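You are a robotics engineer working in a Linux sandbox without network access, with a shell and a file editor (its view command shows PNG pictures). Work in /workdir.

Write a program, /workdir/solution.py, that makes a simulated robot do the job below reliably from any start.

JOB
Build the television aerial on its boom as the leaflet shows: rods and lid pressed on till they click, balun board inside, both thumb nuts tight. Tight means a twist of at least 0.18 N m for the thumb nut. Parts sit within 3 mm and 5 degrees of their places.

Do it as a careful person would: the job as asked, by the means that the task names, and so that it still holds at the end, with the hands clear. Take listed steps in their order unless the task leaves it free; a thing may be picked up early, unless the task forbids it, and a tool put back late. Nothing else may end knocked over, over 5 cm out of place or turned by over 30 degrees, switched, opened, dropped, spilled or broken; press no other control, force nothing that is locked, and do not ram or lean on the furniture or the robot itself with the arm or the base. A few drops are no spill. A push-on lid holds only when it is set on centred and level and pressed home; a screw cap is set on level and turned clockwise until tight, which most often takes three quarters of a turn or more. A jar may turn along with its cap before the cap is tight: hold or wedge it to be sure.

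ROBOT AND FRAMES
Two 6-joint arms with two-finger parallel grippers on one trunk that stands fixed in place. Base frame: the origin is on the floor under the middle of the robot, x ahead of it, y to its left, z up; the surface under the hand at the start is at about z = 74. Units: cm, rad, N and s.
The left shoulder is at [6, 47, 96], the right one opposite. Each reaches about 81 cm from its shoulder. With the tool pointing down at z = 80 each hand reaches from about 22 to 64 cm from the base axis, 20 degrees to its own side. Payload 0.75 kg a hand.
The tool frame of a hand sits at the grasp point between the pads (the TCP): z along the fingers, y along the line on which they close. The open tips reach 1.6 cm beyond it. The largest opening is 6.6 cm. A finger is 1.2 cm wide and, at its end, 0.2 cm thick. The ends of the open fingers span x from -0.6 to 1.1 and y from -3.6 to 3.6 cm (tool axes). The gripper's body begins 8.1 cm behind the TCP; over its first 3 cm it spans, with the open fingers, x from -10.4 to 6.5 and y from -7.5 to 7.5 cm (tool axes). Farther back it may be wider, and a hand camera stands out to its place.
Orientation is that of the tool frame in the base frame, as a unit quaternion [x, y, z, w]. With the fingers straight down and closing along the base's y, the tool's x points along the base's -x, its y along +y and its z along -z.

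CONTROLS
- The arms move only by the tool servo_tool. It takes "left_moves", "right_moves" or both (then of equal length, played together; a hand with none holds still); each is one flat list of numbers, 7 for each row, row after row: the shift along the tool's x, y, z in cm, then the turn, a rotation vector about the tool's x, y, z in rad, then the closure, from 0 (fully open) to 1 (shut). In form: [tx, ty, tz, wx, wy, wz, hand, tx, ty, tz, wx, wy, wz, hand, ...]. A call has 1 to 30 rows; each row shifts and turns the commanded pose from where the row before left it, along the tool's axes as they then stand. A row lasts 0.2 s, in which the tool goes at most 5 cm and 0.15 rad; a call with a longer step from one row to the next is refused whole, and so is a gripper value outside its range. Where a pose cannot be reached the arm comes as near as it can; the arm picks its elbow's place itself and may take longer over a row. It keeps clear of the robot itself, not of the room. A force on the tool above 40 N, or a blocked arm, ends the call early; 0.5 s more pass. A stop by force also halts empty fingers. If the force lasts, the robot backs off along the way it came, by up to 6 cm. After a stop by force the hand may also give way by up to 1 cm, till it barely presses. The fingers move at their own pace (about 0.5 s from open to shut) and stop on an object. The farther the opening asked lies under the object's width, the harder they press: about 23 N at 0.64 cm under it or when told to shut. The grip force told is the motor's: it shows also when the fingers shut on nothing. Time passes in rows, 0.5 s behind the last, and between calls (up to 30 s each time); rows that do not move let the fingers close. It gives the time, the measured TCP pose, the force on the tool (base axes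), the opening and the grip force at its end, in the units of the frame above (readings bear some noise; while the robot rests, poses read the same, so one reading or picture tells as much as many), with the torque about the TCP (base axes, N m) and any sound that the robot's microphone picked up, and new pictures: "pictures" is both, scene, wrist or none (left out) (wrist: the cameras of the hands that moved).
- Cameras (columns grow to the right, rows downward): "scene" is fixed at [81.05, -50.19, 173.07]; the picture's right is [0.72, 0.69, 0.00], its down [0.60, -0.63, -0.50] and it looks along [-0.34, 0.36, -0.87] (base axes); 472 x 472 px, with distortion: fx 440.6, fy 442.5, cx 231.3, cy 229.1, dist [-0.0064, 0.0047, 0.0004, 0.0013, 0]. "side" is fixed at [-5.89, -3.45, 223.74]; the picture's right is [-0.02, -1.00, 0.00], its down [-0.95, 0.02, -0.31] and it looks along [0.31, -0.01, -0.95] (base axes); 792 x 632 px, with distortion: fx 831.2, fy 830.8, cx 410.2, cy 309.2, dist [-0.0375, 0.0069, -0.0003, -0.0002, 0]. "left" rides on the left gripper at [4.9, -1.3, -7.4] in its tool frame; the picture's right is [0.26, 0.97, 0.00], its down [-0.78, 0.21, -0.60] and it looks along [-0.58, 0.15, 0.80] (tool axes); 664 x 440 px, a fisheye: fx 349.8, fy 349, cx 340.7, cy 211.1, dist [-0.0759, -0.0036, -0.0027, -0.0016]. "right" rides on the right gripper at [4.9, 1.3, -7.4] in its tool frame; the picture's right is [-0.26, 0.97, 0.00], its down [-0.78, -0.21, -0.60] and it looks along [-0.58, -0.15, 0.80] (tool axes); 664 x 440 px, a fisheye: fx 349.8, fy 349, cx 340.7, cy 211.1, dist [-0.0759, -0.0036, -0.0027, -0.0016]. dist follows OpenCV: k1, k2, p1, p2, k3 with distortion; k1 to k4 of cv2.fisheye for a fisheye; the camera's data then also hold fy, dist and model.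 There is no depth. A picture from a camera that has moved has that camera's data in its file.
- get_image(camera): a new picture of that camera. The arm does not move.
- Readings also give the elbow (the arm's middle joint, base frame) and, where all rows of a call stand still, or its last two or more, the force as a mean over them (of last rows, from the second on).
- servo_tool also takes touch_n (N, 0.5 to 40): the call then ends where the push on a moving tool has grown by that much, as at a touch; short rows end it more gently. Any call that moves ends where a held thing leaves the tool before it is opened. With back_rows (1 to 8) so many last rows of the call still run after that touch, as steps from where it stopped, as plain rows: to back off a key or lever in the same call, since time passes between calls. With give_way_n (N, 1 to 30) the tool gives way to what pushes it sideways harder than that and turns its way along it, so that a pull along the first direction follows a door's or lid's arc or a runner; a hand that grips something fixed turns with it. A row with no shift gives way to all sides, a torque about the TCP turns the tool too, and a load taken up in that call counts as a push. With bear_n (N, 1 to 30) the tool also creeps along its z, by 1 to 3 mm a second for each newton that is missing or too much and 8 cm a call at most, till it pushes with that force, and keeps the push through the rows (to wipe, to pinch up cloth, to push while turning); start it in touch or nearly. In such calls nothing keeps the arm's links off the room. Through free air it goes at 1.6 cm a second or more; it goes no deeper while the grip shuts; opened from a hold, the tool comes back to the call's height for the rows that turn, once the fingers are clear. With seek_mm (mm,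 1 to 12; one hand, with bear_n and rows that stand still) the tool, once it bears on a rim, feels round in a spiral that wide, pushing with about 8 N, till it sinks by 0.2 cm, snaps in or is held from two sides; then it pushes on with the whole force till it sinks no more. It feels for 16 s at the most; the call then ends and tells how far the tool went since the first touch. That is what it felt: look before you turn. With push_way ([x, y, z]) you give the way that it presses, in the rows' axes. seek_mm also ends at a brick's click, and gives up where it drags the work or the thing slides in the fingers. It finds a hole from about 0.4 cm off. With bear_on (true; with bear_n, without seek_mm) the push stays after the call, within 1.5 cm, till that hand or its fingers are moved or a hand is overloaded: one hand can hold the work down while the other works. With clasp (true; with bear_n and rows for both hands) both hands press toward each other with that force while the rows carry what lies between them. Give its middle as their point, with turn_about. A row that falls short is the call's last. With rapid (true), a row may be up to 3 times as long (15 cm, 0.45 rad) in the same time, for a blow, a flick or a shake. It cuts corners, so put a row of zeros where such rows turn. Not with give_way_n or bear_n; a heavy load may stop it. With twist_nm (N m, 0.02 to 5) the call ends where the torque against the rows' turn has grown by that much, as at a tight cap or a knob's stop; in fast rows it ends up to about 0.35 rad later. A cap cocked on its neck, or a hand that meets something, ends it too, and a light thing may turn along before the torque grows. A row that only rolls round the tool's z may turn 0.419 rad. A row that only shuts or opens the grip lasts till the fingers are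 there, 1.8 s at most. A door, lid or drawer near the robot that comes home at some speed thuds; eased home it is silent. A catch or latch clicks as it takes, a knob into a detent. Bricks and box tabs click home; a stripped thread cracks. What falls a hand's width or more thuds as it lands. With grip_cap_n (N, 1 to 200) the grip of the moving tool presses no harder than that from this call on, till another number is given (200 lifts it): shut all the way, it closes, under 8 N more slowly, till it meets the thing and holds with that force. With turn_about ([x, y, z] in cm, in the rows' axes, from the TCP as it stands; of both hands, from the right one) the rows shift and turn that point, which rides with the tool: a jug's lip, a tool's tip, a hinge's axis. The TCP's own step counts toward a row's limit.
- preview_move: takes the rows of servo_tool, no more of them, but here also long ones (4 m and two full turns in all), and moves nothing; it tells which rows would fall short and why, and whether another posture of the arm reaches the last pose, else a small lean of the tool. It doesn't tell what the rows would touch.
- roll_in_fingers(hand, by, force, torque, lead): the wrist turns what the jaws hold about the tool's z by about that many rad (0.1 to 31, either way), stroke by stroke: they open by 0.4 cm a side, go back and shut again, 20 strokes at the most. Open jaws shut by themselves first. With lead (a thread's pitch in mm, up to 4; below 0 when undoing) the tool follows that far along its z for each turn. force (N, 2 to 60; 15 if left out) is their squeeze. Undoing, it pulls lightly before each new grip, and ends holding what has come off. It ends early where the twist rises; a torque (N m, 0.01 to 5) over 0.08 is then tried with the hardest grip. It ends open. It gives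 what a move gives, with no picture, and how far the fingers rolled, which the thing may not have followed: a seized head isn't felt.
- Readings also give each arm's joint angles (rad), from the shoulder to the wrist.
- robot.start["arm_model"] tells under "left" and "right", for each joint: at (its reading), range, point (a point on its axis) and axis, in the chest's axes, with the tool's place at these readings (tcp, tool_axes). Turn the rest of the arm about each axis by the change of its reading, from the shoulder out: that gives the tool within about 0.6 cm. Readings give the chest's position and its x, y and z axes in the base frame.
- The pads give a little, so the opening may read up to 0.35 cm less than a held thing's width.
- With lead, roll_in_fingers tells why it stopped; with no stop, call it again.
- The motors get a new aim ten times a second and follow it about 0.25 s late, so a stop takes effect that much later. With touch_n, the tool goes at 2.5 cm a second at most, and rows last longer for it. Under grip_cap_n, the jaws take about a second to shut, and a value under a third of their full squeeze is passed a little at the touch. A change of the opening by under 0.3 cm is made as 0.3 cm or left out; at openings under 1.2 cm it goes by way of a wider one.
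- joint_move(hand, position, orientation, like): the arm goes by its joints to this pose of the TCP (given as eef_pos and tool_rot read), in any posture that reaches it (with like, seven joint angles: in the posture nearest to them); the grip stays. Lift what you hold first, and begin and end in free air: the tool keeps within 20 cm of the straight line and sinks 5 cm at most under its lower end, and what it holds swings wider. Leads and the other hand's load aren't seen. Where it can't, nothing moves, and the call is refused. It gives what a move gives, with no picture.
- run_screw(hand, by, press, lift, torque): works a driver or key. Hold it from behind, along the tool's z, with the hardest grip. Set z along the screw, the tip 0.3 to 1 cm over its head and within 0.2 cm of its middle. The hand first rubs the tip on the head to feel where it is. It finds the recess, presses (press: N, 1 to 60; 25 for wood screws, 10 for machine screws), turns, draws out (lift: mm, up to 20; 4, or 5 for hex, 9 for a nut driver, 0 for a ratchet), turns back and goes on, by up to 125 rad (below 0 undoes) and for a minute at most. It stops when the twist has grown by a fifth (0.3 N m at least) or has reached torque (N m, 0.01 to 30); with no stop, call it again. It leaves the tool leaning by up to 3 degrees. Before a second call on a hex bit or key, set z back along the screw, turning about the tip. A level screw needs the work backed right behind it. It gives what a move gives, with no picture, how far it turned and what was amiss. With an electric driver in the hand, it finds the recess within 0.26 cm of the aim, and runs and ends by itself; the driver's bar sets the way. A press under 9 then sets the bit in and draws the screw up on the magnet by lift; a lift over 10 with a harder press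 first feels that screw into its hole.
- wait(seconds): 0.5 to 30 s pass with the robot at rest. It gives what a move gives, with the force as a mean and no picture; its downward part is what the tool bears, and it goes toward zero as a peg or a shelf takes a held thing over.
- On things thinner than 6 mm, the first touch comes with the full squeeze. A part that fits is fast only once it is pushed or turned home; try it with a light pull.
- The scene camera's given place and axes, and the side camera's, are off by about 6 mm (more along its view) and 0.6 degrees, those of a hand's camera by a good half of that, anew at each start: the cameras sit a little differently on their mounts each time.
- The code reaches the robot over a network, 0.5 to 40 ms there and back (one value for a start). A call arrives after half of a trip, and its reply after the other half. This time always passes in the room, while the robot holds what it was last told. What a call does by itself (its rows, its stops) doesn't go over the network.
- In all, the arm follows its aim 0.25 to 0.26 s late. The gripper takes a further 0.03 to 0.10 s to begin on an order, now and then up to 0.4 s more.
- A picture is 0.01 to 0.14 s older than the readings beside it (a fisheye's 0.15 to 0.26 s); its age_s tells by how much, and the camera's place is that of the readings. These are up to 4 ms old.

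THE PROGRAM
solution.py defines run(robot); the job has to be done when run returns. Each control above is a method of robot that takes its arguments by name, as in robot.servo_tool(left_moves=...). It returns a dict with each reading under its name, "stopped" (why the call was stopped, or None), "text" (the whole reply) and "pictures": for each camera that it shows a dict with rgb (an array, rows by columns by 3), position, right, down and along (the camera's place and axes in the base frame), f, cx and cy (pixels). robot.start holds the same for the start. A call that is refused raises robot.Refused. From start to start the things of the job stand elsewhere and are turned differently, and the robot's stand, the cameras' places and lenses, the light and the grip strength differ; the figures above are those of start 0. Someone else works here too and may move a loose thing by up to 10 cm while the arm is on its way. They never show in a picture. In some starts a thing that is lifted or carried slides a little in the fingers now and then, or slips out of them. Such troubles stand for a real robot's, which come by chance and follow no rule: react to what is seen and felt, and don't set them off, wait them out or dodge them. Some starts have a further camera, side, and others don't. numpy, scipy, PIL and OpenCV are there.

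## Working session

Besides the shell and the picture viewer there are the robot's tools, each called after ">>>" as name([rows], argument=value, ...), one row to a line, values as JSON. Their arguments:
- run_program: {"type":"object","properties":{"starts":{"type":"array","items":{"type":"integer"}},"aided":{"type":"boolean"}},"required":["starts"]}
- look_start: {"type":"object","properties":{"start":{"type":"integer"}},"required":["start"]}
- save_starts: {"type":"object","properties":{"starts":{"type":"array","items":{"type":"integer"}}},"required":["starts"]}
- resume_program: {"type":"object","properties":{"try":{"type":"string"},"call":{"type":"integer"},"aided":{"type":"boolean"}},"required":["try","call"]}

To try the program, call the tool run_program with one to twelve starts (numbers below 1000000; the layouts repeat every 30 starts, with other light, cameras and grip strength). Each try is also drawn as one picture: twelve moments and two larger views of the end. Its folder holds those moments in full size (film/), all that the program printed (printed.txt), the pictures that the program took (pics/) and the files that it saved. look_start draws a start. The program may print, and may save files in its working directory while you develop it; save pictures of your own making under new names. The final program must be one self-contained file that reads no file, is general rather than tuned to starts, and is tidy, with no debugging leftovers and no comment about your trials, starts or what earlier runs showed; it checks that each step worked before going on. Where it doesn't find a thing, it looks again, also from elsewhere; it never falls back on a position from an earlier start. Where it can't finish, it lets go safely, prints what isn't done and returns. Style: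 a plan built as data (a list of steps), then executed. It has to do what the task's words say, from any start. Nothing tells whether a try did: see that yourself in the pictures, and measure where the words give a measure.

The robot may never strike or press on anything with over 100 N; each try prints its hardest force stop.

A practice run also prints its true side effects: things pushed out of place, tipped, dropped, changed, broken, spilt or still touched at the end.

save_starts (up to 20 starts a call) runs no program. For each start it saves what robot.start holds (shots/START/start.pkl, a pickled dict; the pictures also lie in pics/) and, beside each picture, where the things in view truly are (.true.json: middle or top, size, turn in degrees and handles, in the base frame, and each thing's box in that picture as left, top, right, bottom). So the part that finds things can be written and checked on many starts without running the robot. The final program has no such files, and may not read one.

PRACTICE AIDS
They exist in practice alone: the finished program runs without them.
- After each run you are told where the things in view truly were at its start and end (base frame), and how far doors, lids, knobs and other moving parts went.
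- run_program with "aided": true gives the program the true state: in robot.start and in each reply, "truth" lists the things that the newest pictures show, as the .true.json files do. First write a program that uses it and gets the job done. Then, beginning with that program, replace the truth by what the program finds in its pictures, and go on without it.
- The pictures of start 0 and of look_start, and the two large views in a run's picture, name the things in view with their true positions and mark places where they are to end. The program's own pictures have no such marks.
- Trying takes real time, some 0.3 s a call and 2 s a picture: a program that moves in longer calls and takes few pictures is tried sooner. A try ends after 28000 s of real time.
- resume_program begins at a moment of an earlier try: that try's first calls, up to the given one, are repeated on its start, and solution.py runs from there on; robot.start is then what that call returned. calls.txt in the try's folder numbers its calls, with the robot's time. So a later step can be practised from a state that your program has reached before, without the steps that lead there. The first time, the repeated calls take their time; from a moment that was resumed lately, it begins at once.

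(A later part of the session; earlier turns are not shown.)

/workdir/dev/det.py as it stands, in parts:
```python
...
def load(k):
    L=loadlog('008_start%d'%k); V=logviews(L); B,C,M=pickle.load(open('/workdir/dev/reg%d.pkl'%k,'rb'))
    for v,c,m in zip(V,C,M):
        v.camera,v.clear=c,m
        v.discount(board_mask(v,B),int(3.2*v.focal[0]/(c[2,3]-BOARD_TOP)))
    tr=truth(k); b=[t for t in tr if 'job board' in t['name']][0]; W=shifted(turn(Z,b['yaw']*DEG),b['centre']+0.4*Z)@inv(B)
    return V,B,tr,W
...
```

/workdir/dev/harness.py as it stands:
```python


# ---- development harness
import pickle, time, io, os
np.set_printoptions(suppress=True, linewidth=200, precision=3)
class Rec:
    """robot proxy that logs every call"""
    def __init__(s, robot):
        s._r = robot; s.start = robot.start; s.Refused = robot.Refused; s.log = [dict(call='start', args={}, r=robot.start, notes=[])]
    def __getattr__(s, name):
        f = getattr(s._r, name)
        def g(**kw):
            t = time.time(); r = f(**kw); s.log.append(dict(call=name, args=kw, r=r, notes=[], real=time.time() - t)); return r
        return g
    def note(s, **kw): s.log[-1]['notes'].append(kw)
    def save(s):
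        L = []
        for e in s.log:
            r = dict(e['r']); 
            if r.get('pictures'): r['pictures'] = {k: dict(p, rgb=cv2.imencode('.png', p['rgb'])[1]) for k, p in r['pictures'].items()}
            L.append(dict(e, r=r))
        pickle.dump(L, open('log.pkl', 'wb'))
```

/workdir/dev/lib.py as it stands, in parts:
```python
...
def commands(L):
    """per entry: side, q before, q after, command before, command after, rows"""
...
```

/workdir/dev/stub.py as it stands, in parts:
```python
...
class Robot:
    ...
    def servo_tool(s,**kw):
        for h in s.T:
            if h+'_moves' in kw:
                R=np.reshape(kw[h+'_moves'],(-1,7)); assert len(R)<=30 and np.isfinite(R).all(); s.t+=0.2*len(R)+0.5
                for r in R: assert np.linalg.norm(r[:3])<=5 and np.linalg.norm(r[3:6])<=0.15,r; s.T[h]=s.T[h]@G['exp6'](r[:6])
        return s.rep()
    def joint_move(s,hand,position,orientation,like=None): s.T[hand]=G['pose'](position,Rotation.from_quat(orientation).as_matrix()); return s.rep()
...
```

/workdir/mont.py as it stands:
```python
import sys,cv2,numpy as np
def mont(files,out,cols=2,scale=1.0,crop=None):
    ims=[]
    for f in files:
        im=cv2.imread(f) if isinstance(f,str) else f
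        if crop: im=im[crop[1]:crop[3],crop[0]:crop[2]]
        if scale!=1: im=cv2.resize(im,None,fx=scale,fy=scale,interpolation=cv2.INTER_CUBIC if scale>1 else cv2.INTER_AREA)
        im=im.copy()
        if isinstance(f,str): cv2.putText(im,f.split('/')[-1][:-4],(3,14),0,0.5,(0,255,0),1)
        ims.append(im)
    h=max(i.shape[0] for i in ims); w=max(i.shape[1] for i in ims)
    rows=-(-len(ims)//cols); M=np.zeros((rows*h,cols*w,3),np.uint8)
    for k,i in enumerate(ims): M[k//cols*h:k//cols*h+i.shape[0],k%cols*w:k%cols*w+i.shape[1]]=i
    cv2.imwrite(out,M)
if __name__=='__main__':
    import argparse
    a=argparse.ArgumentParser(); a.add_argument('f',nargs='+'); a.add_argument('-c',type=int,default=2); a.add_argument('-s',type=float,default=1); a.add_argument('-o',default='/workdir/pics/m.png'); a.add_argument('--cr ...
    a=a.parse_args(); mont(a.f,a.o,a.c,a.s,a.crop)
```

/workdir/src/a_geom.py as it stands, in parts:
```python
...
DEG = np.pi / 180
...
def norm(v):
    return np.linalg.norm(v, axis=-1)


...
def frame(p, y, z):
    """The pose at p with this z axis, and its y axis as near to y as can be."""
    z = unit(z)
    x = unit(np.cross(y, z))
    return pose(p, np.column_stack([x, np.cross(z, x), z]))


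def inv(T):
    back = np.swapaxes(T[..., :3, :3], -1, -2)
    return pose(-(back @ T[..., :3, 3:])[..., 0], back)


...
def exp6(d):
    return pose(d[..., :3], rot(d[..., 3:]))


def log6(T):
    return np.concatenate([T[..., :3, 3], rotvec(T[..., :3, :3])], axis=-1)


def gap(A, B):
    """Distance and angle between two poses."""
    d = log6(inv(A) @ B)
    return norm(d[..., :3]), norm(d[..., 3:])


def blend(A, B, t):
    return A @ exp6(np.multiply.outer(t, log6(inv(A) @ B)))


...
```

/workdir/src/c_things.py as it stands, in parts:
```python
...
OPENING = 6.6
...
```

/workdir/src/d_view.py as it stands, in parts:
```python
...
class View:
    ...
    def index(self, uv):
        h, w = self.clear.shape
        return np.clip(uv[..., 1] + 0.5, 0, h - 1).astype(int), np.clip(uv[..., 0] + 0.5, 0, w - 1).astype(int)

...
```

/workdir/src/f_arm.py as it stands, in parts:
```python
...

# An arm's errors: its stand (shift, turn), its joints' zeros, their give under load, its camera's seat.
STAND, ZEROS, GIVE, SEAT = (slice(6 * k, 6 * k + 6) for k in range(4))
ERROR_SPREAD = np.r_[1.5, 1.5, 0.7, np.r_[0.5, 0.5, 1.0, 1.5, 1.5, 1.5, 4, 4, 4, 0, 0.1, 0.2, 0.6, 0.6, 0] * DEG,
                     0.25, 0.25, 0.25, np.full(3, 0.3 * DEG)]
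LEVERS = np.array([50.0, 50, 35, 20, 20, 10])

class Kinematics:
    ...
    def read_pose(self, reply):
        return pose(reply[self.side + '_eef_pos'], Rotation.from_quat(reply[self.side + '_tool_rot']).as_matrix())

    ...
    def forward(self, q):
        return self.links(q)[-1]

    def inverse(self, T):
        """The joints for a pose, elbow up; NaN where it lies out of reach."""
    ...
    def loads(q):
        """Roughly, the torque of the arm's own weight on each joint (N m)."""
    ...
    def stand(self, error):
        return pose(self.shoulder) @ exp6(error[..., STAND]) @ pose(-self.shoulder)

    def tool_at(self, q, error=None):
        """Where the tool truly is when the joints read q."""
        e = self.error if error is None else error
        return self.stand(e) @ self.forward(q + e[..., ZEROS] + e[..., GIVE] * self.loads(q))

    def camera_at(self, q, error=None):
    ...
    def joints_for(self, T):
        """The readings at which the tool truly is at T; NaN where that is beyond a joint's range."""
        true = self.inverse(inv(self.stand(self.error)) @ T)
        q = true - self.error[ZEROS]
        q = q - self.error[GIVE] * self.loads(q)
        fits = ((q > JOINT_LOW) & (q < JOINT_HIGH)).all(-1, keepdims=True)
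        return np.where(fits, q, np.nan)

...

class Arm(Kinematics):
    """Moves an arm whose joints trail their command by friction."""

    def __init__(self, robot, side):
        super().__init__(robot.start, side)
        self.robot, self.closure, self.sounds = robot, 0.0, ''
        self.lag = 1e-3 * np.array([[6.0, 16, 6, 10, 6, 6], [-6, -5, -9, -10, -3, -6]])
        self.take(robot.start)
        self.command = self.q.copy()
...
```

```bash
cd /workdir && export OMP_NUM_THREADS=1 && cat > /tmp/lag2.py <<'E'
exec(open('/workdir/dev/lib.py').read())
np.set_printoptions(precision=0,formatter={'float':lambda x:'%3.0f'%x})
L=pickle.load(open('/workdir/runs/009_start0/log.pkl','rb'))
C=commands(L); q0=C[0]['c']; j0=np.delete(L[1]['r']['right_joint angles'],2)
for c in C:
    r=L[c['i']]['r']
    print('%2d %4.1f'%(c['n'],r['t']),'c',1000*(c['c']-q0),'q',1000*(c['q']-q0),'jr',1000*(np.delete(r['right_joint angles'],2)-q0))
print(L[5]['r']['text']); print({k:v for k,v in L[5]['r'].items() if k.startswith('right')})
E
python3 /tmp/lag2.py
```

```text
-1  1.3 c [  0   0   0   0   0   0] q [  3   7   1   2   4   2] jr [  3   8  -1   2   4   1]
 1  2.0 c [  0   0   0   0   0   0] q [  3   6   3   0   0   3] jr [  3   8   1   2   3   1]
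 1  2.8 c [  0   0   0   0   0   0] q [  3   7   2   2   2   2] jr [  3   8   1   2   3   1]
 1  3.5 c [  0   0   0   0   0   0] q [  3   7   3   2   1   2] jr [  3   8   1   2   3   1]
 1  4.2 c [  0   0   0   0   0   0] q [  3   7   4   2   1   2] jr [  3   8   1   2   3   1]
 1  5.0 c [  0   0   0   0   0   0] q [  3   7   3  -0   2   3] jr [  3   8   3   2   3   1]
-1  7.8 c [  1   1   1   1   1   1] q [  2   9   4   1   1   2] jr [  3  10   4   2   1   1]
-1  8.5 c [  2   9   4   1   1   2] q [  3  16   7   0   0   3] jr [  3  15   6   0   1   1]
 1  9.2 c [  2   9   4   1   4   2] q [  2  16  10   1   1   2] jr [  3  17  10   0  -1   1]
 1 10.0 c [  2   9   4   1   7   2] q [  4  16  12  -2   2   4] jr [  3  17  11   0   3   1]
 1 10.7 c [  2   9   4   1  10   2] q [  2  15  12   1   5   2] jr [  3  17  11   0   6   1]
 1 11.4 c [  2   9   4   1  13   2] q [  2  16  11   2  10   1] jr [  3  17  11   0   9   1]
 1 12.2 c [  2   9   4   1  16   2] q [  2  15  13   1  12   2] jr [  3  17  11   0  13   1]
 1 12.9 c [  2   9   4   1  13   2] q [  3  16  13  -0  12   3] jr [  3  17  11   0  13   1]
 1 13.6 c [  2   9   4   1  10   2] q [  2  16  14   3   9   1] jr [  3  17  11   2   9   1]
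 1 14.4 c [  2   9   4   1   7   2] q [  3  20  12   1  11   3] jr [  3  21  11   2   9   1]
 1 15.1 c [  2   9   4   1   4   2] q [  3  22  11   3   6   2] jr [  3  21  11   3   4   1]
 1 15.8 c [  2   9   4   1   1   2] q [  3  22  11   3   6   2] jr [  3  22  11   3   4   1]
 1 16.6 c [  2   9   4   1  -2   2] q [  3  22  11   3   6   2] jr [  3  22  11   3   4   1]
 1 17.3 c [  2   9   4   1  -5   2] q [  3  20  12   5  -1   1] jr [  3  22  11   5  -1   1]
 1 18.1 c [  2   9   4   1  -8   2] q [  3  21  12  -0  -7   3] jr [  3  22  11   2  -8   1]
 1 18.8 c [  2   9   4   1  -8   5] q [  3  20  13  -0  -8   3] jr [  3  22  11   2  -8   1]
 1 19.5 c [  2   9   4   1  -8   8] q [  3  20  13   0  -8   7] jr [  3  22  11   2  -6   4]
 1 20.3 c [  2   9   4   1  -8  11] q [  3  21  12   1  -6   7] jr [  3  22  11   2  -6   4]
 1 21.0 c [  2   9   4   1  -8  14] q [  3  21  12   1  -6   7] jr [  3  22  11   2  -6   4]
 1 21.7 c [  2   9   4   1  -8  17] q [  3  21  12   1  -6   6] jr [  3  22  11   2  -6   4]
 1 22.5 c [  2   9   4   1  -8  14] q [  3  21  12   1  -6   6] jr [  3  22  11   2  -6   4]
 1 23.2 c [  2   9   4   1  -8  11] q [  3  21  12   1  -6   7] jr [  3  22  11   2  -6   4]
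 1 23.9 c [  2   9   4   1  -8   8] q [  3  21  12   1  -6   7] jr [  3  22  11   2  -6   4]
 1 24.7 c [  2   9   4   1  -8   5] q [  3  21  12   1  -6   7] jr [  3  22  11   2  -6   4]
 1 25.4 c [  2   9   4   1  -8   2] q [  3  22  11   3  -4   6] jr [  3  22  11   3  -4   4]
 1 26.2 c [  2   9   4   1  -8  -1] q [  3  22  11   3  -4   6] jr [  3  22  10   3  -4   4]
 1 26.9 c [  2   9   4   1  -8  -4] q [  2  22  11   6 -12  -4] jr [  3  22  10   5 -13  -3]
 1 27.6 c [  2   9   4   1  -8  -7] q [  2  21  12   6 -13  -4] jr [  3  22  11   5 -13  -3]
 1 28.4 c [  2  14   4   1  -8  -7] q [  3  22  12   4 -10  -6] jr [  3  22  11   5 -10 -10]
 1 29.1 c [  2  19   4   1  -8  -7] q [  3  22  14   5 -14  -7] jr [  3  24  11   5 -11 -10]
 1 29.9 c [  2  24   4   1  -8  -7] q [  2  31  13   6  -4  -7] jr [  3  31  11   5  -4 -10]
 1 30.6 c [  2  29   4   1  -8  -7] q [  3  36  12   5  -6  -9] jr [  3  36  11   5  -6 -10]
 1 31.3 c [  2  34   4   1  -8  -7] q [  3  40  12  -1  -8  -7] jr [  3  42  11   0  -8 -10]
 1 32.0 c [  2  29   4   1  -8  -7] q [  3  40  13  -1  -8  -6] jr [  3  42  11   0  -8 -10]
 1 32.8 c [  2  24   4   1  -8  -7] q [  3  40  13   2  -9 -10] jr [  3  42  11   2  -8 -10]
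 1 33.5 c [  2  19   4   1  -8  -7] q [  3  40  13   2  -5  -7] jr [  3  42  11   2  -4 -10]
 1 34.3 c [  2  14   4   1  -8  -7] q [  3  40  12   4  -2  -6] jr [  3  42  11   5  -3 -10]
 1 35.0 c [  2   9   4   1  -8  -7] q [  3  37  12   2  -8  -8] jr [  3  38  11   2  -8 -10]
 1 35.7 c [  2   4   4   1  -8  -7] q [  3  36  13   1  -6  -7] jr [  3  36  11   2  -4 -10]
 1 36.5 c [  2  -1   4   1  -8  -7] q [  3  30  13  -0  -4  -7] jr [  3  31  11   0  -4 -10]
 1 37.2 c [  2  -6   4   1  -8  -7] q [  3  21  11  -0  -7  -7] jr [  3  21  11   2  -8 -10]
 1 38.0 c [  2  -6   9   1  -8  -7] q [  3  17  15   1  -6  -7] jr [  3  19  13   2  -4 -10]
 1 38.7 c [  2  -6  14   1  -8  -7] q [  3  19  18   1  -7  -7] jr [  3  19  18   2  -8 -10]
 1 39.4 c [  2  -6  19   1  -8  -7] q [  3  18  22   4 -10  -9] jr [  3  19  22   3 -10 -10]
 1 40.2 c [  2  -6  24   1  -8  -7] q [  2  18  33   5 -16  -9] jr [  3  19  32   5 -15 -10]
 1 40.9 c [  2  -6  29   1  -8  -7] q [  2  16  34   1  -8  -8] jr [  3  19  32   2  -6 -10]
 1 41.6 c [  2  -6  24   1  -8  -7] q [  3  17  34   2  -9  -8] jr [  3  19  32   3  -8 -10]
 1 42.4 c [  2  -6  19   1  -8  -7] q [  2  17  33   3  -4  -8] jr [  3  17  32   3  -3 -10]
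 1 43.1 c [  2  -6  14   1  -8  -7] q [  2  15  34   1  -6 -10] jr [  3  17  31   2  -4 -10]
 1 43.8 c [  2  -6   9   1  -8  -7] q [  3  17  23   4  -2  -9] jr [  3  17  24   3  -3 -10]
 1 44.6 c [  2  -6   4   1  -8  -7] q [  3  17  22   0  -6  -8] jr [  3  17  22   2  -8 -10]
 1 45.3 c [  2  -6  -1   1  -8  -7] q [  3  17  16   4  -6  -6] jr [  3  17  17   5  -6 -10]
 1 46.0 c [  2  -6  -6   1  -8  -7] q [  3  17  11   3  -5  -8] jr [  3  17  11   2  -8 -10]
 1 46.8 c [  2  -6 -11   1  -8  -7] q [  2  16   6   1  -5  -8] jr [  3  17   4   0  -4 -10]
t: 4.2
left_eef_pos: [27.96, 7.68, 105.51]
left_tool_rot: [0.002, 1.0, 0.009, -0.005]
left_ft_force: [0.8, 0.7, -0.5]
left_mean force: [0.19, -0.04, -0.28]
left_wrist_torque: [0.01, -0.05, -0.01]
left_width: 6.6
left_grip_force: 0.0
left_joint angles: [1.061, 0.339, 0.0, 1.126, 0.002, 1.696, 1.058]
left_elbow: [13.61, 33.41, 122.31]
right_eef_pos: [39.81, -19.97, 94.59]
right_tool_rot: [0.0, 1.0, -0.003, -0.005]
right_ft_force: [0.5, 0.5, 1.3]
right_mean force: [0.09, 0.66, 1.86]
right_wrist_torque: [-0.03, 0.05, -0.05]
right_width: 6.6
right_grip_force: 0.1
right_joint angles: [0.674, 0.305, 0.0, 1.543, 0.002, 1.306, 0.672]
right_elbow: [17.51, -37.79, 122.8]
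right joints allow a turn about the tool's z of: [2.269, -3.665]
chest position: [-0.02, -0.01, 95.98]
chest axes: [[1.0, 0.0, 0.0], [0.0, 1.0, 0.0], [0.0, 0.0, 1.0]]
{'right_eef_pos': [39.81, -19.97, 94.59], 'right_tool_rot': [0.0, 1.0, -0.003, -0.005], 'right_ft_force': [0.5, 0.5, 1.3], 'right_mean force': [0.09, 0.66, 1.86], 'right_wrist_torque': [-0.03, 0.05, -0.05], 'right_width': 6.6, 'right_grip_force': 0.1, 'right_joint angles': [0.674, 0.305, 0.0, 1.543, 0.002, 1.306, 0.672], 'right_elbow': [17.51, -37.79, 122.8], "right joints allow a turn about the tool's z of": [2.269, -3.665]}
```

```bash
cd /workdir
python3 - <<'E'
s=open('/workdir/src/f_arm.py').read()
s=s.replace('''# An arm's errors: its stand (shift, turn), its joints' zeros, their give under load, its camera's seat.
STAND, ZEROS, GIVE, SEAT = (slice(6 * k, 6 * k + 6) for k in range(4))
ERROR_SPREAD = np.r_[1.5, 1.5, 0.7, np.r_[0.5, 0.5, 1.0, 1.5, 1.5, 1.5, 4, 4, 4, 0, 0.1, 0.2, 0.6, 0.6, 0] * DEG,
                     0.25, 0.25, 0.25, np.full(3, 0.3 * DEG)]
''','''# An arm's errors: its stand (shift, turn), its joints' zeros, their give under load, its camera's seat,
# and a rest at the tool that only holds near the present posture.
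STAND, ZEROS, GIVE, SEAT, DRIFT = (slice(6 * k, 6 * k + 6) for k in range(5))
ERROR_SPREAD = np.r_[1.5, 1.5, 0.7, np.r_[0.5, 0.5, 1.0, 1.5, 1.5, 1.5, 4, 4, 4, 0, 0.1, 0.2, 0.6, 0.6, 0] * DEG,
                     0.2, 0.2, 0.4, np.full(3, 0.25 * DEG), np.full(3, 0.09), np.full(3, 0.18 * DEG)]
# A joint rests off its command by its sag (rad for each N m) and by friction against the way that it came (rad).
SAG, FRICTION = 1e-3 * np.array([0, 3.0, 3.2, 10, 12, 0]), 1e-3 * np.array([4.2, 11, 6.5, 1.5, 1.5, 3])
''')
s=s.replace("e[..., GIVE] * self.loads(q))\n","e[..., GIVE] * self.loads(q)) @ exp6(e[..., DRIFT])\n")
s=s.replace("self.inverse(inv(self.stand(self.error)) @ T)","self.inverse(inv(self.stand(self.error)) @ T @ inv(exp6(self.error[DRIFT])))")
s=s[:s.index('class Arm(Kinematics)')].rstrip()+'''

    def forget(self, travel):
        """Lets the local rest fade as the arm moves on."""
        keep = np.ones(len(self.error))
        keep[DRIFT] = np.exp(-0.1 - travel / 25)
        self.error = self.error * keep
        self.doubt = self.doubt * np.outer(keep, keep) + np.diag((1 - keep ** 2) * ERROR_SPREAD ** 2)

    @property
    def seat(self):
        """The camera's pose in the tool's frame."""
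        return self.mount @ exp6(self.error[SEAT])


class Arm(Kinematics):
    """Moves an arm whose joints trail their command by friction."""

    def __init__(self, robot, side):
        super().__init__(robot.start, side)
        self.robot, self.closure, self.bias, self.in_step = robot, 0.0, np.zeros((2, 6)), False
        self.take(robot.start)
        self.command = self.q.copy()

    def take(self, reply):
        def own(name):
            return np.array(reply[f'{self.side}_{name}'])

        self.q = 0.6 * np.delete(own('joint angles'), 2) + 0.4 * self.inverse(self.read_pose(reply))
        self.reply, self.width, self.force, self.torque = reply, own('width'), own('ft_force'), own('wrist_torque')
        return reply

    @property
    def tool(self):
        return self.tool_at(self.q)

    def trail(self, q, way):
        """How far the joints rest from their command after moving this way."""
        return SAG * self.loads(q) - way * FRICTION + np.where(way > 0, *self.bias) * np.abs(way)

    def lose_step(self):
        """Notes that the robot has moved the command on its own."""
        self.command, self.in_step = self.q - self.trail(self.q, np.zeros(6)), False

    def regain_step(self):
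        """Sets the command to a known pose; the hand must be in free air."""
        if not self.in_step:
            command = self.q - self.trail(self.q, np.zeros(6))
            T = self.forward(command)
            self.take(self.robot.joint_move(hand=self.side, position=T[:3, 3].tolist(),
                                            orientation=Rotation.from_matrix(T[:3, :3]).as_quat().tolist(),
                                            like=np.insert(self.q, 2, 0).tolist()))
            self.command, self.in_step = command, True

    def servo(self, steps, **options):
        rows = np.column_stack([steps, np.full(len(steps), self.closure)])
        return self.take(self.robot.servo_tool(**{self.side + '_moves': rows.ravel().tolist()}, **options))

    def stand_still(self, rows=1, **options):
        return self.servo(np.zeros((rows, 6)), **options)

    def set_opening(self, width, **options):
        self.closure = float(np.clip(1 - width / OPENING, 0, 1))
        return self.stand_still(**options)

    def play(self, commands, **options):
        """Sends the command through these postures, in steps no longer than a row may be."""
        knots = np.vstack([self.command, commands])
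        far, turned = gap(self.forward(knots[:-1]), self.forward(knots[1:]))
        parts = np.maximum(np.ceil(np.maximum(far / 4.85, turned / 0.143)), 1).astype(int)
        poses = self.forward(np.vstack([knots[:1]] + [np.linspace(a, b, n + 1)[1:] for a, b, n in zip(knots, knots[1:], parts)]))
        steps = log6(inv(poses[:-1]) @ poses[1:])
        for first in range(0, len(steps), 30):
            if self.servo(steps[first:first + 30], **options)['stopped']:
                self.lose_step()
                return False
        self.command = knots[-1]
        return True

    def follow(self, postures, speed=4.4, **options):
        """Goes through the postures, easing in and out, with the command ahead of each joint by its friction."""
        knots = np.vstack([self.q, postures])
        fine = np.vstack([knots[:1]] + [np.linspace(a, b, 13)[1:] for a, b in zip(knots, knots[1:])])
        far, turned = gap(self.forward(fine[:-1]), self.forward(fine[1:]))
        along = np.r_[0, np.cumsum(np.maximum(far / speed, turned / 0.13) + 1e-9)]
        rows = np.arange(int(np.ceil(along[-1] + (2 if along[-1] > 1 else 0))))
        pace = np.minimum(np.minimum((rows + 1) / 2, (rows[::-1] + 0.5) / 2), 1)
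        path = np.column_stack([np.interp(np.cumsum(pace) / pace.sum() * along[-1], along, joint) for joint in fine.T])
        driven, way, commands = np.ptp(knots, axis=0) * LEVERS > 0.03, np.zeros(6), []
        for a, b in zip(np.vstack([self.q, path]), path):
            way = np.where(driven & (np.abs(b - a) > 1e-6), np.sign(b - a), way)
            commands.append(np.where(way, b - self.trail(b, way), self.command))
        travel = norm(np.ptp(knots, axis=0) * LEVERS)
        self.forget(travel)
        self.bias, self.way = self.bias * np.exp(-travel / 60), way
        return self.play(commands, **options)

    def line(self, T, speed=1.2, **options):
        """Takes the tool straight to T."""
        steps = max(1, int(gap(self.tool, T)[0] / 1.5))
        postures = self.joints_for(blend(self.tool, T, np.arange(1, steps + 1) / steps))
        return not np.isnan(postures).any() and self.follow(postures, speed, **options)

    def settle(self, T, within=0.12, tries=3):
        """Nudges the joints till the tool rests at T, and learns their friction from it."""
        for _ in range(tries):
            goal, (far, turned) = self.joints_for(T), gap(self.tool, T)
            if np.isnan(goal).any() or far < within and turned < 0.2 * within:
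                break
            off = np.abs(goal - self.q) * LEVERS
            if not self.follow([np.where(off < max(0.4 * within, 0.25 * off.max()), self.q, goal)]):
                return False
            surprise = np.clip(self.q - self.command - self.trail(self.q, self.way), -0.006, 0.006)
            self.bias += np.array([1, 1, 1, 0.4, 0.4, 0.6]) * 0.8 * surprise * [self.way > 0, self.way < 0]
        return gap(self.tool, T)[0] < 4 * within
'''
open('/workdir/src/f_arm.py','w').write(s)
E
cat /tmp/pt.txt
```

```text
(no output)
```

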